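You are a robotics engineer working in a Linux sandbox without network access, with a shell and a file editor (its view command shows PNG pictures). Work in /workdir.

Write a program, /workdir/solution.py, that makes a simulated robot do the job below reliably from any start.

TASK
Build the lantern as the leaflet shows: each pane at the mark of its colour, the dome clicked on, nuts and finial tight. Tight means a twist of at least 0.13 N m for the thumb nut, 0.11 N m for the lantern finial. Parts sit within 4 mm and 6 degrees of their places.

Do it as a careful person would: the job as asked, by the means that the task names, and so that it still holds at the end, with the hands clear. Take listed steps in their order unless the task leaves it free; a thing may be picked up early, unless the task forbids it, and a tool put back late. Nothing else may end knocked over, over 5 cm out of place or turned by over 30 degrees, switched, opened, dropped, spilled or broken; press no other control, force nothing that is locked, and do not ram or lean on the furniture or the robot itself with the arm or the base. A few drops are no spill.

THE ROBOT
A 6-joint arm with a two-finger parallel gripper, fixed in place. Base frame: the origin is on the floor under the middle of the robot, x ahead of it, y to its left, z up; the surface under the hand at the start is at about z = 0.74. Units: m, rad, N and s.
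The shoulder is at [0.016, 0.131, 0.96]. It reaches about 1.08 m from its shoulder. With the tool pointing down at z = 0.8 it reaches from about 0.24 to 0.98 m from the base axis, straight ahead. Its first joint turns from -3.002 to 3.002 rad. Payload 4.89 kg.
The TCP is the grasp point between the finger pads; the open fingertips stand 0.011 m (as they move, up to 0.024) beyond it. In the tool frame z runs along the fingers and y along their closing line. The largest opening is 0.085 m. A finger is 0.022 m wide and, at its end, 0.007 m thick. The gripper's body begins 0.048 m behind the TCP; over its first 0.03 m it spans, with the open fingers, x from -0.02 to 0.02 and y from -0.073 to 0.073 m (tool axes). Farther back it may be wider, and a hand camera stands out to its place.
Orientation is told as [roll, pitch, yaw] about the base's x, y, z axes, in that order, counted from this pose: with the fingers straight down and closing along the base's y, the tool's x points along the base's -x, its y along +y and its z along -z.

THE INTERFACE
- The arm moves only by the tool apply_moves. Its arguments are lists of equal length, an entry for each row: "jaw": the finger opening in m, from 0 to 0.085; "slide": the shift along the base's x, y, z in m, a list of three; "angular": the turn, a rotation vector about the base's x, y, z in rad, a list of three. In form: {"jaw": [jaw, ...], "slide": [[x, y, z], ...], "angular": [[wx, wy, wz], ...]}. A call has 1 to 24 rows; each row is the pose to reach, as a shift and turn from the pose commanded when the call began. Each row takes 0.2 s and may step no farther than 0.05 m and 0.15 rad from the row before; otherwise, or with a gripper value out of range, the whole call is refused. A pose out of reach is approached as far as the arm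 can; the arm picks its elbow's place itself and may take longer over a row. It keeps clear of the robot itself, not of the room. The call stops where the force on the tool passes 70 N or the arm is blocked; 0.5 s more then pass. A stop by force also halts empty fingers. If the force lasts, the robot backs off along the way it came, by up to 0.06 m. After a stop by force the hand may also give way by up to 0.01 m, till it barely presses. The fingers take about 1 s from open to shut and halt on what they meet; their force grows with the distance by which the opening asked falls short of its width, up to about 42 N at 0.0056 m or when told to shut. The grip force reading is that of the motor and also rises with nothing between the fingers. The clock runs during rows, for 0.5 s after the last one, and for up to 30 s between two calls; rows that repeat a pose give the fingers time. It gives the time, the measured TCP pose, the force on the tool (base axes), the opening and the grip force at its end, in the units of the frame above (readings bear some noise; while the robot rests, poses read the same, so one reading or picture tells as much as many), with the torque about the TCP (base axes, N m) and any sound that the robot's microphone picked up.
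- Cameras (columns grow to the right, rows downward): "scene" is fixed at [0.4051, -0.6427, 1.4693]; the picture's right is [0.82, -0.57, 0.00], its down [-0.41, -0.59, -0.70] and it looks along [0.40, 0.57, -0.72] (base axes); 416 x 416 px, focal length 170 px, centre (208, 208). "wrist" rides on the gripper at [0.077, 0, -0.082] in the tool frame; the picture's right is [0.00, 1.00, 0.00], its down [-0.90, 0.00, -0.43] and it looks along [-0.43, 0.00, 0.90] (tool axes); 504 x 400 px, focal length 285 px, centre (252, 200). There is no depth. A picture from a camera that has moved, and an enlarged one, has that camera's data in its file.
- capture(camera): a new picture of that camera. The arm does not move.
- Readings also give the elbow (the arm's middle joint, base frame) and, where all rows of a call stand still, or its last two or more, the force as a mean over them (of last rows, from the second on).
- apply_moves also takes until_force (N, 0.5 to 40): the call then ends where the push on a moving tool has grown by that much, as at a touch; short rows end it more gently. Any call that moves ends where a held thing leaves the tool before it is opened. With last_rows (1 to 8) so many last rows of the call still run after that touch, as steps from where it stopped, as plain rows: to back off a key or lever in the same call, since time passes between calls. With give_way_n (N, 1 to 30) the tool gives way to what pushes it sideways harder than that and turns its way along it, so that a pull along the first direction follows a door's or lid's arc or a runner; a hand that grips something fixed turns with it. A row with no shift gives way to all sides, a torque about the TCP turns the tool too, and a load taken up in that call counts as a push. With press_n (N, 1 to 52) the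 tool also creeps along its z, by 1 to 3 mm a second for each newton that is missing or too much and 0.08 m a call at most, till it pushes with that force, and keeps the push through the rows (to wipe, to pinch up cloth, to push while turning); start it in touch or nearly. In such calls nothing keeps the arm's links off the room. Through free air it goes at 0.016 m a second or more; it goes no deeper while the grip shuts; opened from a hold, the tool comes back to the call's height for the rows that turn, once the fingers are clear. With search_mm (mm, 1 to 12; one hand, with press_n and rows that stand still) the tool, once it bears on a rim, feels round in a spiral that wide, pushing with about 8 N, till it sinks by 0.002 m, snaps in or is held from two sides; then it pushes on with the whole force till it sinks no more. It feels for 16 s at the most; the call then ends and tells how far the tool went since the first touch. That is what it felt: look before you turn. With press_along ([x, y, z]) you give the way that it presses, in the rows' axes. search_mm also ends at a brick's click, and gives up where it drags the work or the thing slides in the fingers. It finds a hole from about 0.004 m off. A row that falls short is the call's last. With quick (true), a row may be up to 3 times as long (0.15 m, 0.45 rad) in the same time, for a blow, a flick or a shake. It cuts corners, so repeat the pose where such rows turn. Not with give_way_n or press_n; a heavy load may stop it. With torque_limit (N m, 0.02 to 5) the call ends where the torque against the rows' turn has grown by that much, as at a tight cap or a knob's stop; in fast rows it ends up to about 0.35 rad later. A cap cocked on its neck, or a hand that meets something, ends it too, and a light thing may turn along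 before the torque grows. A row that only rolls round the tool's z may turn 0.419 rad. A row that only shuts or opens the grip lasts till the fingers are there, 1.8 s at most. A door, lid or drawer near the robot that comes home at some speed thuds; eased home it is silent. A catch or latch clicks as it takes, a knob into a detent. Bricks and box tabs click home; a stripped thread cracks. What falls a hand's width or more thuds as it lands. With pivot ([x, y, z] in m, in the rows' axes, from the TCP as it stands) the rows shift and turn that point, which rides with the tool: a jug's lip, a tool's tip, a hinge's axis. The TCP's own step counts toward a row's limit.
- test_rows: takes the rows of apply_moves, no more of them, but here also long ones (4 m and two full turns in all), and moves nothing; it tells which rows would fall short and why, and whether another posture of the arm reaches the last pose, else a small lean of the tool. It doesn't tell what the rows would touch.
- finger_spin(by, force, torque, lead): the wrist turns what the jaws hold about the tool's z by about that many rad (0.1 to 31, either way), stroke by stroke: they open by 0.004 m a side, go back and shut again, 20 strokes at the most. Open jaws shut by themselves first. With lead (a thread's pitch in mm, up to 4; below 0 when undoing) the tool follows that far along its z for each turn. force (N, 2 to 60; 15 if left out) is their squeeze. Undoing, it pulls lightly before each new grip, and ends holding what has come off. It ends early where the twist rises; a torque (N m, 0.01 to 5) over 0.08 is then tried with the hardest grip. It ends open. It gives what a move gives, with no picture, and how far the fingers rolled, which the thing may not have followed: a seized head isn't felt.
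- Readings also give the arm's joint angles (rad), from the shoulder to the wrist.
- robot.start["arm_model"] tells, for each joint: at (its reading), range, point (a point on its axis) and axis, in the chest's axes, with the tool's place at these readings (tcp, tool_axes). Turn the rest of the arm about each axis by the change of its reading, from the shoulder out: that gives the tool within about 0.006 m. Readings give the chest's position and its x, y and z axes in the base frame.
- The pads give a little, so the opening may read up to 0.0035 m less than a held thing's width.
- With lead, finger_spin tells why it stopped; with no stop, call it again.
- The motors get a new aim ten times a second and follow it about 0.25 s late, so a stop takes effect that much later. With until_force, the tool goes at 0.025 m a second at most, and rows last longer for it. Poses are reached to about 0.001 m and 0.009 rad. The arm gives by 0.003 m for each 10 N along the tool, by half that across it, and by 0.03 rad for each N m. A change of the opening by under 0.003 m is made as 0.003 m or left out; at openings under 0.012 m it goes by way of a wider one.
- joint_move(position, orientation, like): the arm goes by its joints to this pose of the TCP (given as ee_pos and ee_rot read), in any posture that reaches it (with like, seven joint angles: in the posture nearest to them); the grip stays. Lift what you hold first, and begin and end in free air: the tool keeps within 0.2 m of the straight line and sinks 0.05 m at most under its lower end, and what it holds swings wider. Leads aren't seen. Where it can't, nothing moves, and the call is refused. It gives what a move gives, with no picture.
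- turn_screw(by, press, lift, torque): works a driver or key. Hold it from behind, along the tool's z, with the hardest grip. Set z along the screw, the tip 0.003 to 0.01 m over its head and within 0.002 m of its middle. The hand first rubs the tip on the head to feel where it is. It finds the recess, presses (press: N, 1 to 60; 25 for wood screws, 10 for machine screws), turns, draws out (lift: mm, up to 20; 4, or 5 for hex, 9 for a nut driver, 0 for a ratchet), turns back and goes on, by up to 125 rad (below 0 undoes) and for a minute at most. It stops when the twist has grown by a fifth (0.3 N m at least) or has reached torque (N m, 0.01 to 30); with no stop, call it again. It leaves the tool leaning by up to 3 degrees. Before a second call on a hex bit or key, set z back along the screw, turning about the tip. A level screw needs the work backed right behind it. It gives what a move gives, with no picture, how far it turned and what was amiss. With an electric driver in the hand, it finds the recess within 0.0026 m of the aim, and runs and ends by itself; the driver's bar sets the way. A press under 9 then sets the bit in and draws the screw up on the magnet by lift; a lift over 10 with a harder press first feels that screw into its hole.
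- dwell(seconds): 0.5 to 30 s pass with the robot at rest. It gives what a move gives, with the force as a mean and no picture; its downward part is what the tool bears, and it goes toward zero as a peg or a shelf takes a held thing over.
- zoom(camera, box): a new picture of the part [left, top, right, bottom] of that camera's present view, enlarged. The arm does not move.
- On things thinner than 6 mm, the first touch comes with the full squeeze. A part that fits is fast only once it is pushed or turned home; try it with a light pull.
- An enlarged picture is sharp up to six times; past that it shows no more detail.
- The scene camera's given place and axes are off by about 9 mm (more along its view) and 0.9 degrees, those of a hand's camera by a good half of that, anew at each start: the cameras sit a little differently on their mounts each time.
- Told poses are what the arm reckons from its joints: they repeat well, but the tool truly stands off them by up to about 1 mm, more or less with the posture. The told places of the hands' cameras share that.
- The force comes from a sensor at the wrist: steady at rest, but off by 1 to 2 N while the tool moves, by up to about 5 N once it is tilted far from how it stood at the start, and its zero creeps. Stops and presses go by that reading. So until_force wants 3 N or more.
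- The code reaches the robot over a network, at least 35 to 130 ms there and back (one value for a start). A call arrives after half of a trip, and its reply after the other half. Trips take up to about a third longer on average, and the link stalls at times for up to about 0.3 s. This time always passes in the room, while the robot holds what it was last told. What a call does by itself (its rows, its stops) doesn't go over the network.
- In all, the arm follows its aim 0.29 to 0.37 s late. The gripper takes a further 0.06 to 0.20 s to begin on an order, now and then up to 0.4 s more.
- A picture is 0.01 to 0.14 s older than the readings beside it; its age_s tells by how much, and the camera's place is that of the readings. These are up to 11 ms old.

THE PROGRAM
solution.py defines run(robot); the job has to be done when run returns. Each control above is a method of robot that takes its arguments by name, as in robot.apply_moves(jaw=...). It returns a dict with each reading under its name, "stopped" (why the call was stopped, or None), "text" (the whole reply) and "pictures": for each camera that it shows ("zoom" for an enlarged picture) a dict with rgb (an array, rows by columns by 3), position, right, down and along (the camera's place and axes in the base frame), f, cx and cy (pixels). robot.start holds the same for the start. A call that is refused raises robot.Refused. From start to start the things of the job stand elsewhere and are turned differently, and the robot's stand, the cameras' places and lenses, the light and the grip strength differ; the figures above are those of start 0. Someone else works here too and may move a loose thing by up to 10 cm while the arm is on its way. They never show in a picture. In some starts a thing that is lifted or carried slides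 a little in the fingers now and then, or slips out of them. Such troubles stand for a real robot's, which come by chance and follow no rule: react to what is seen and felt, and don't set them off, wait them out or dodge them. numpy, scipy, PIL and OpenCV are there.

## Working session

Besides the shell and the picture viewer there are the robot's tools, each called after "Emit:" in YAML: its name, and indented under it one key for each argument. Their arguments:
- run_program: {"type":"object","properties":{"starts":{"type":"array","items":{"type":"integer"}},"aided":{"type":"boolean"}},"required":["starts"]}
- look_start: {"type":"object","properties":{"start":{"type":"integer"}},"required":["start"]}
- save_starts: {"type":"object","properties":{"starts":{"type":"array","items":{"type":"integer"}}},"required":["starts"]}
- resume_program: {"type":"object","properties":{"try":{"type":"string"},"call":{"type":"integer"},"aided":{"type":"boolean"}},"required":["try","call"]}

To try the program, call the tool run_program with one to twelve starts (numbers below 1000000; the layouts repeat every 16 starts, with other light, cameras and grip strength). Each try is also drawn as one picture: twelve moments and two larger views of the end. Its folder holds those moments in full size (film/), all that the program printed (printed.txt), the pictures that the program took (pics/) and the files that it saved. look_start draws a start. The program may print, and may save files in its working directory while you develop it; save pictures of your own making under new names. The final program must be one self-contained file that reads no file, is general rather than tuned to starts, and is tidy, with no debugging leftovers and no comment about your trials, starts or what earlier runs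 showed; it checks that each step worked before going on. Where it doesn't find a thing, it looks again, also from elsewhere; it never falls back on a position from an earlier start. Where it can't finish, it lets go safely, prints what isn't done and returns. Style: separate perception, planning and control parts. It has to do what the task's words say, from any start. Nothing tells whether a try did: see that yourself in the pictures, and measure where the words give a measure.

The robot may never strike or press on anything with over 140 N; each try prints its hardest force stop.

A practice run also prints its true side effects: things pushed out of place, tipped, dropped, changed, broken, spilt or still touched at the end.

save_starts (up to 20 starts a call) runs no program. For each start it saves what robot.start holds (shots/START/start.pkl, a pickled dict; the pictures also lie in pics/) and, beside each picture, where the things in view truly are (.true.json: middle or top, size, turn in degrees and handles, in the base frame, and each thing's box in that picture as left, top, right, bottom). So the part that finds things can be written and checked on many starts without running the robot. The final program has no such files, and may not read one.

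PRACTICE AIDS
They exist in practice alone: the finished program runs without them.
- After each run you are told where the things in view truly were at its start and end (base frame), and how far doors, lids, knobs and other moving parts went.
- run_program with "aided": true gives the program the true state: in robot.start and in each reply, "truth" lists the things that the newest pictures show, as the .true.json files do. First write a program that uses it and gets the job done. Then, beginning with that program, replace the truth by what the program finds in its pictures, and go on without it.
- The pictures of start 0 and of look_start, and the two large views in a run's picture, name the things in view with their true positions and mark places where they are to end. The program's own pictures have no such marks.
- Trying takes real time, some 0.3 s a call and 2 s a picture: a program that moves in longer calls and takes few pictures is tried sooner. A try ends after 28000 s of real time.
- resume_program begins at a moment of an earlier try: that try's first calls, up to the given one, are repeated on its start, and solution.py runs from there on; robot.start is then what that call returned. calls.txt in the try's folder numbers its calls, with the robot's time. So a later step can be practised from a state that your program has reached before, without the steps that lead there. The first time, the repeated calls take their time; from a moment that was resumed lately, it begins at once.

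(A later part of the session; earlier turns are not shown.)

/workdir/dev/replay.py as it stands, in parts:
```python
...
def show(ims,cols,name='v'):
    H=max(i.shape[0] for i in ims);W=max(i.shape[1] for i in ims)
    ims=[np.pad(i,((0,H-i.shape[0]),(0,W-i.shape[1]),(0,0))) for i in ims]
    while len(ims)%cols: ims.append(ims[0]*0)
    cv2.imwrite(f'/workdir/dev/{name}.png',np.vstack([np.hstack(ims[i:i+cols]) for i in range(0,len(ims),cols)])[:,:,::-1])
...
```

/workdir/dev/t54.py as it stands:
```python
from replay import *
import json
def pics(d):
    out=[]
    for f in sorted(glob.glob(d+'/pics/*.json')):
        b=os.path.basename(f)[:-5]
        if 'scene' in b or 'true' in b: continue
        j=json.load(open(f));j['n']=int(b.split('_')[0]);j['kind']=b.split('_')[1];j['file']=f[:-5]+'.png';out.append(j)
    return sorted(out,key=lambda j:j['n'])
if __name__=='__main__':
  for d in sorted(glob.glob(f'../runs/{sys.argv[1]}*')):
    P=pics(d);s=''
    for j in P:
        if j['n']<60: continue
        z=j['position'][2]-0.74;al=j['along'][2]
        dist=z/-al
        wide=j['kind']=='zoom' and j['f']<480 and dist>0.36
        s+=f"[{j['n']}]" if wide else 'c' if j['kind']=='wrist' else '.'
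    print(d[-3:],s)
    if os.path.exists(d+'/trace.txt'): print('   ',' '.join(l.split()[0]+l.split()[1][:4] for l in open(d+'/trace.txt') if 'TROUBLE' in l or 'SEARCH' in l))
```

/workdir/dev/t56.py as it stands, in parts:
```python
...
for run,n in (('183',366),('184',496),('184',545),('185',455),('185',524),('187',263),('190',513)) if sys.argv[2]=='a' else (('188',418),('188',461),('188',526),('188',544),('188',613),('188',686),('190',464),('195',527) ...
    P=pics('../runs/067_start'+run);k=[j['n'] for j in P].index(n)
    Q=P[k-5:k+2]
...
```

View /workdir/dev/v1.png

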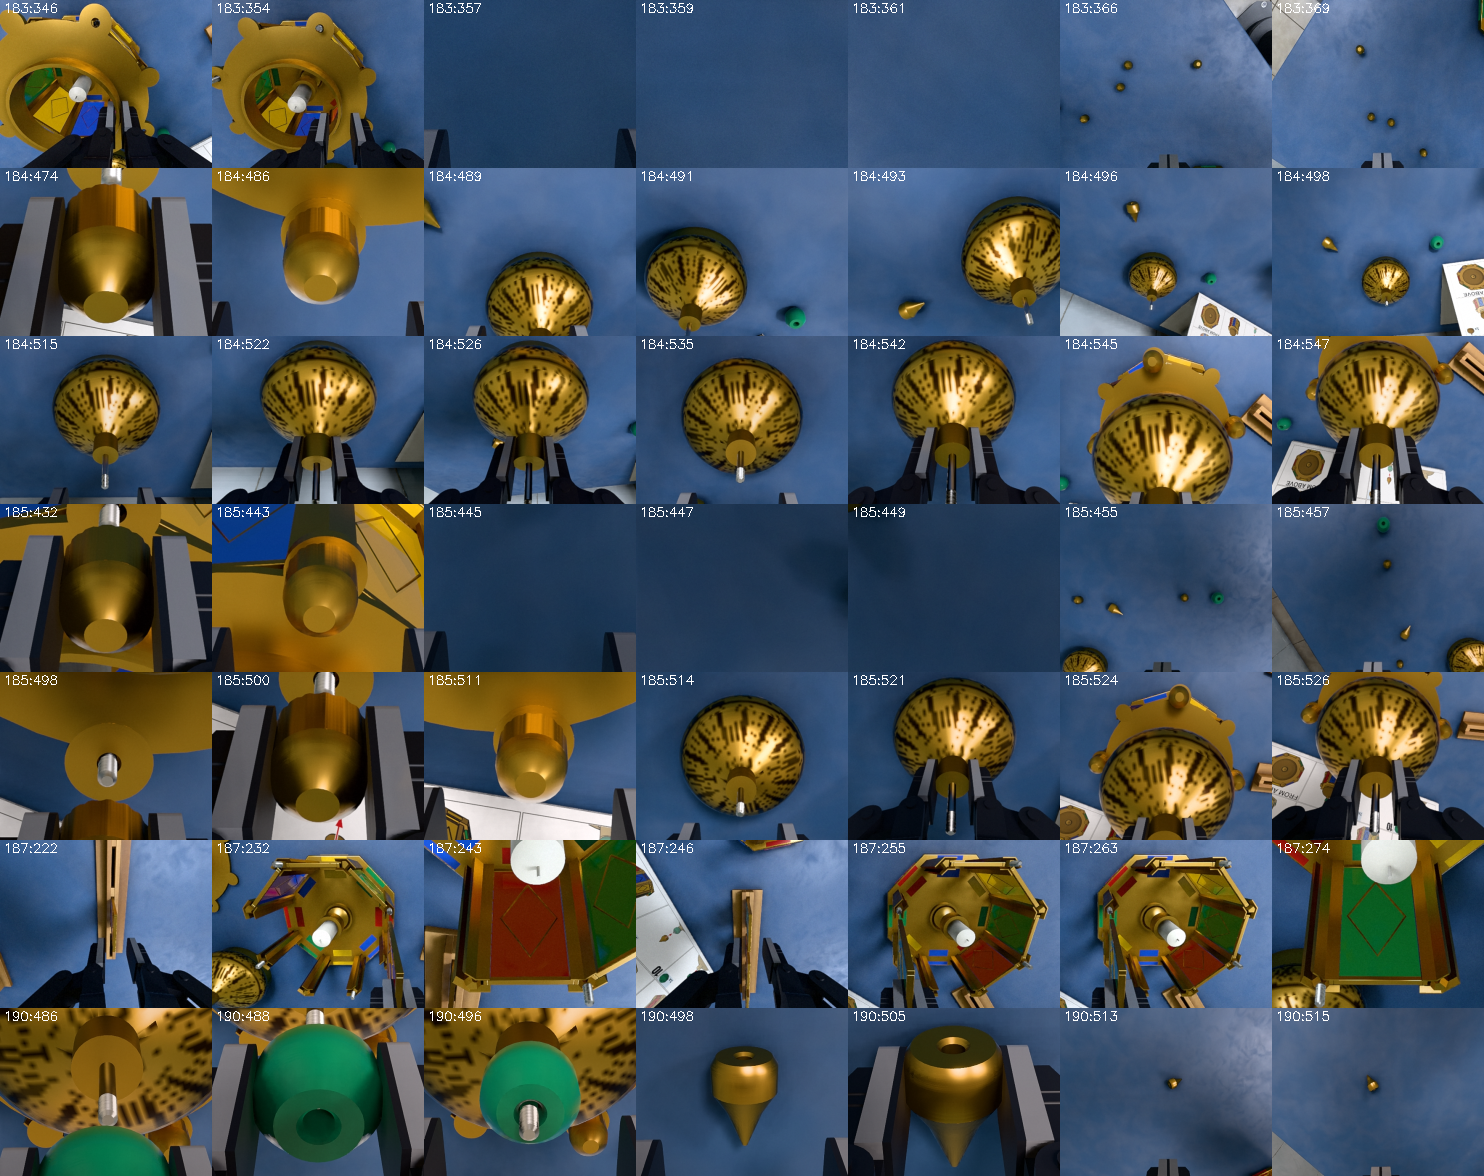

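View /workdir/dev/v2.png

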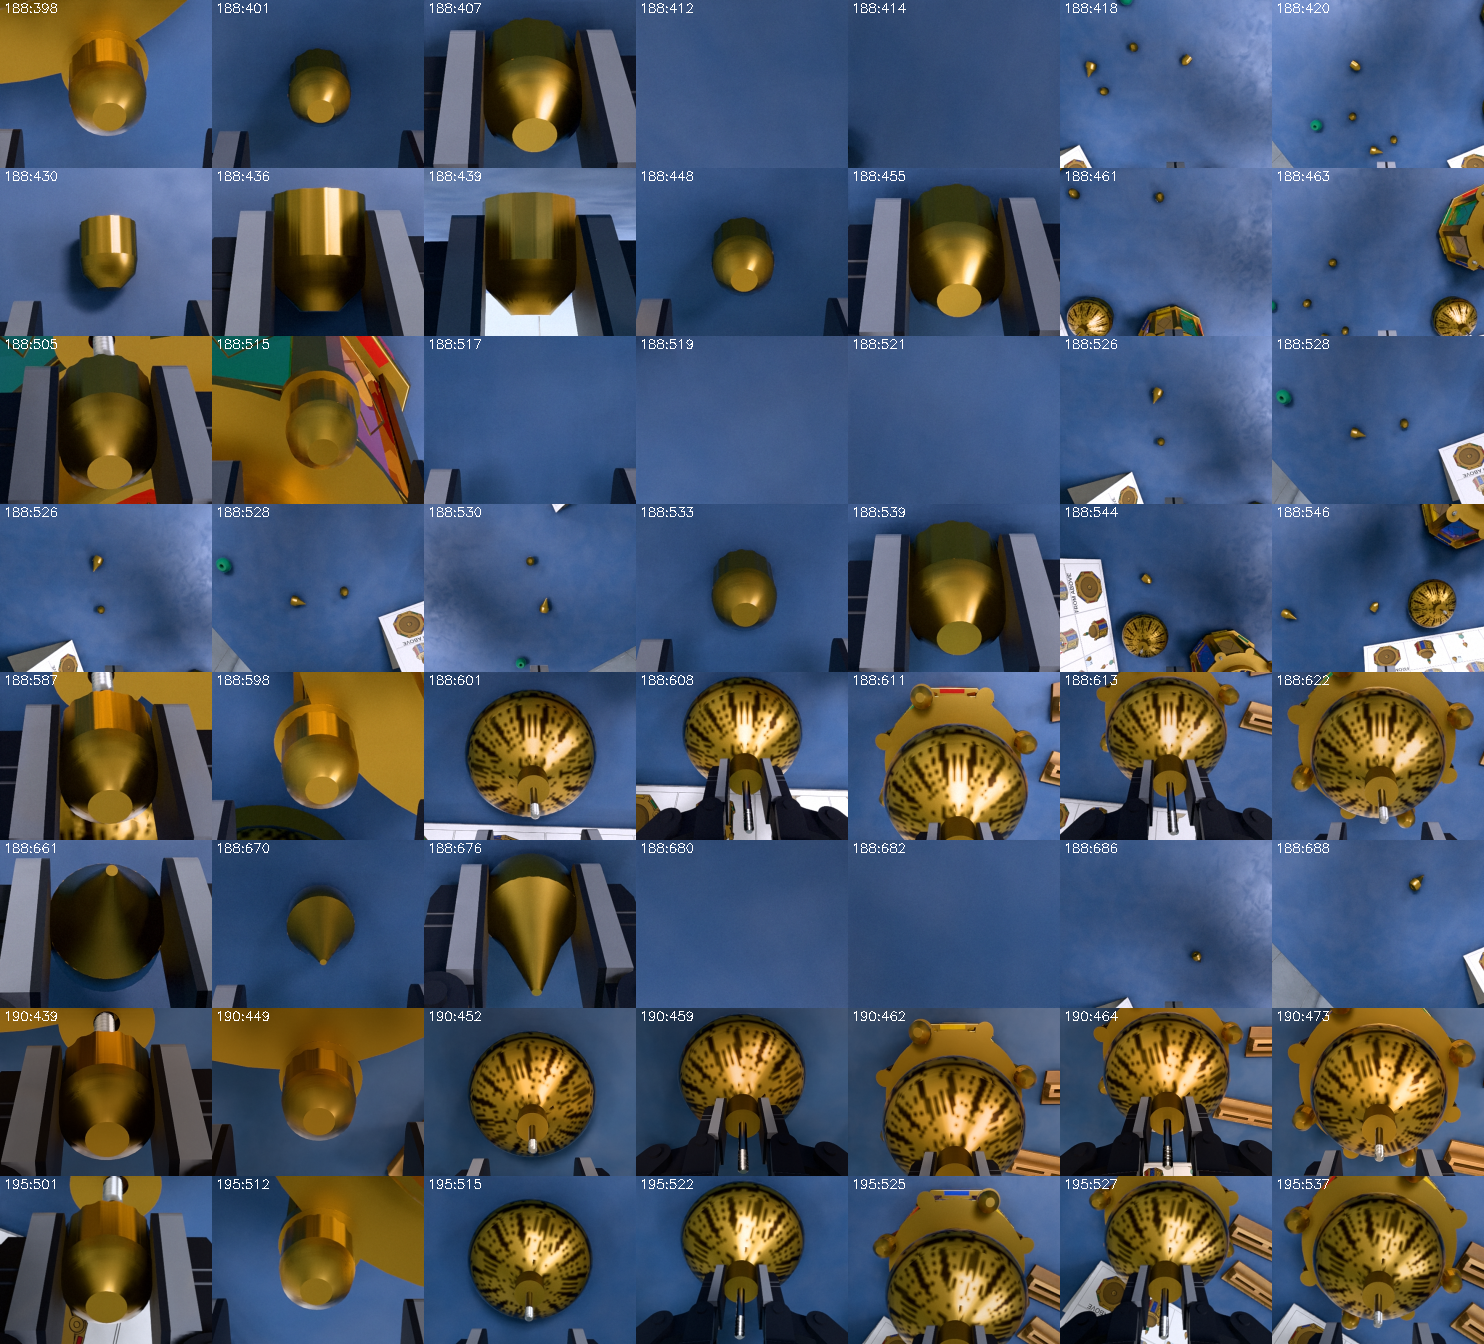

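```bash
cd /workdir/dev; cat > t57.py <<'E'
from t54 import *
ims=[]
W=14
for run,a,b in (('182',480,9999),('187',535,9999),('185',526,9999),('184',547,9999),('186',383,523),('195',382,527)):
    P=[j for j in pics('../runs/067_start'+run) if a<j['n']<b]
    row=[]
    for j in P:
        im=cv2.imread(j['file'])[:,:,::-1];im=cv2.resize(im,(126,100),interpolation=cv2.INTER_AREA)
        cv2.putText(im,run+':'+str(j['n']),(3,10),0,.36,(255,255,255),1);row.append(im)
    while len(row)%W: row.append(np.zeros((100,126,3),np.uint8))
    ims+=row
show(ims,W)
E
python3 t57.py; cd ..; md5sum solution.py runs/067_start188/solution.py; grep -nE "open\(|pickle|truth|np\.load|imread|imwrite|\.save\(" solution.py; wc -l solution.py
```

```text
55a7d227369ce1036a8bf0321ea2907b  solution.py
55a7d227369ce1036a8bf0321ea2907b  runs/067_start188/solution.py
2702 solution.py
```

View /workdir/dev/v.png

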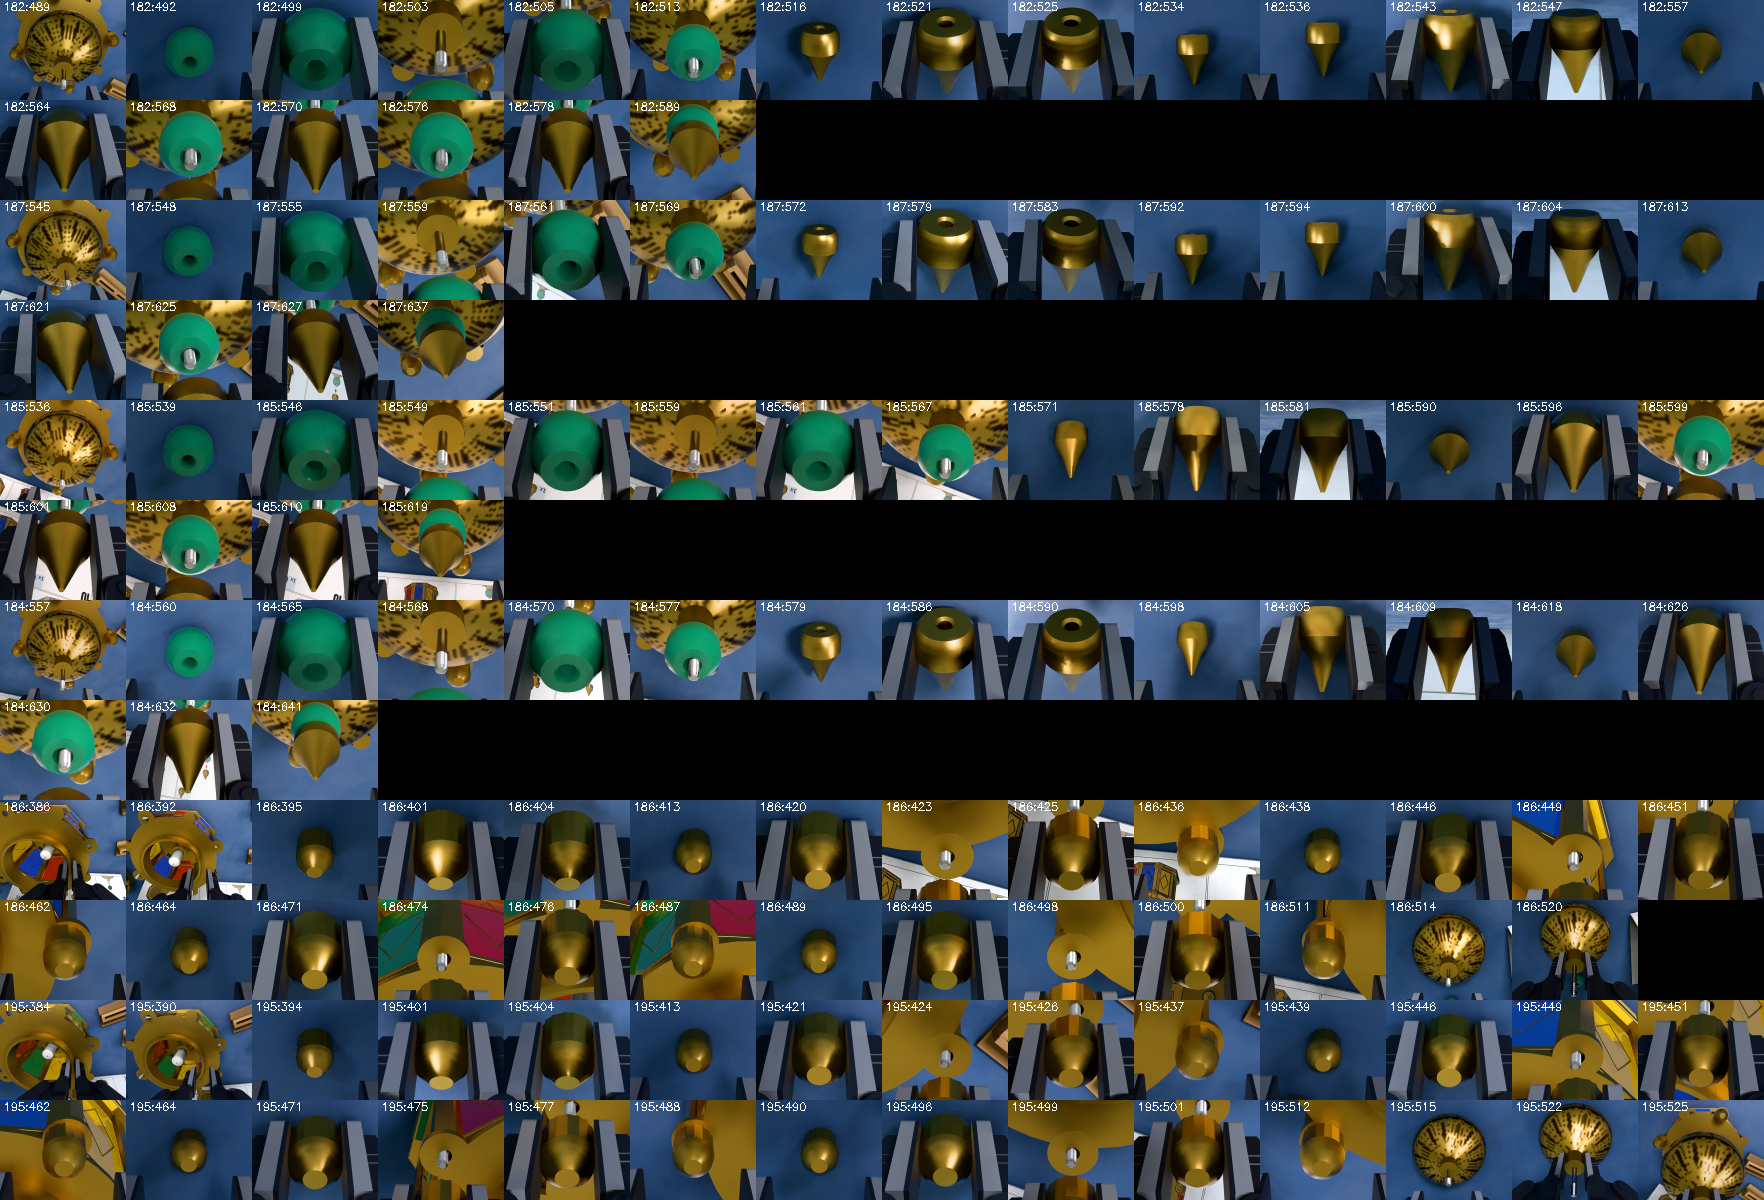

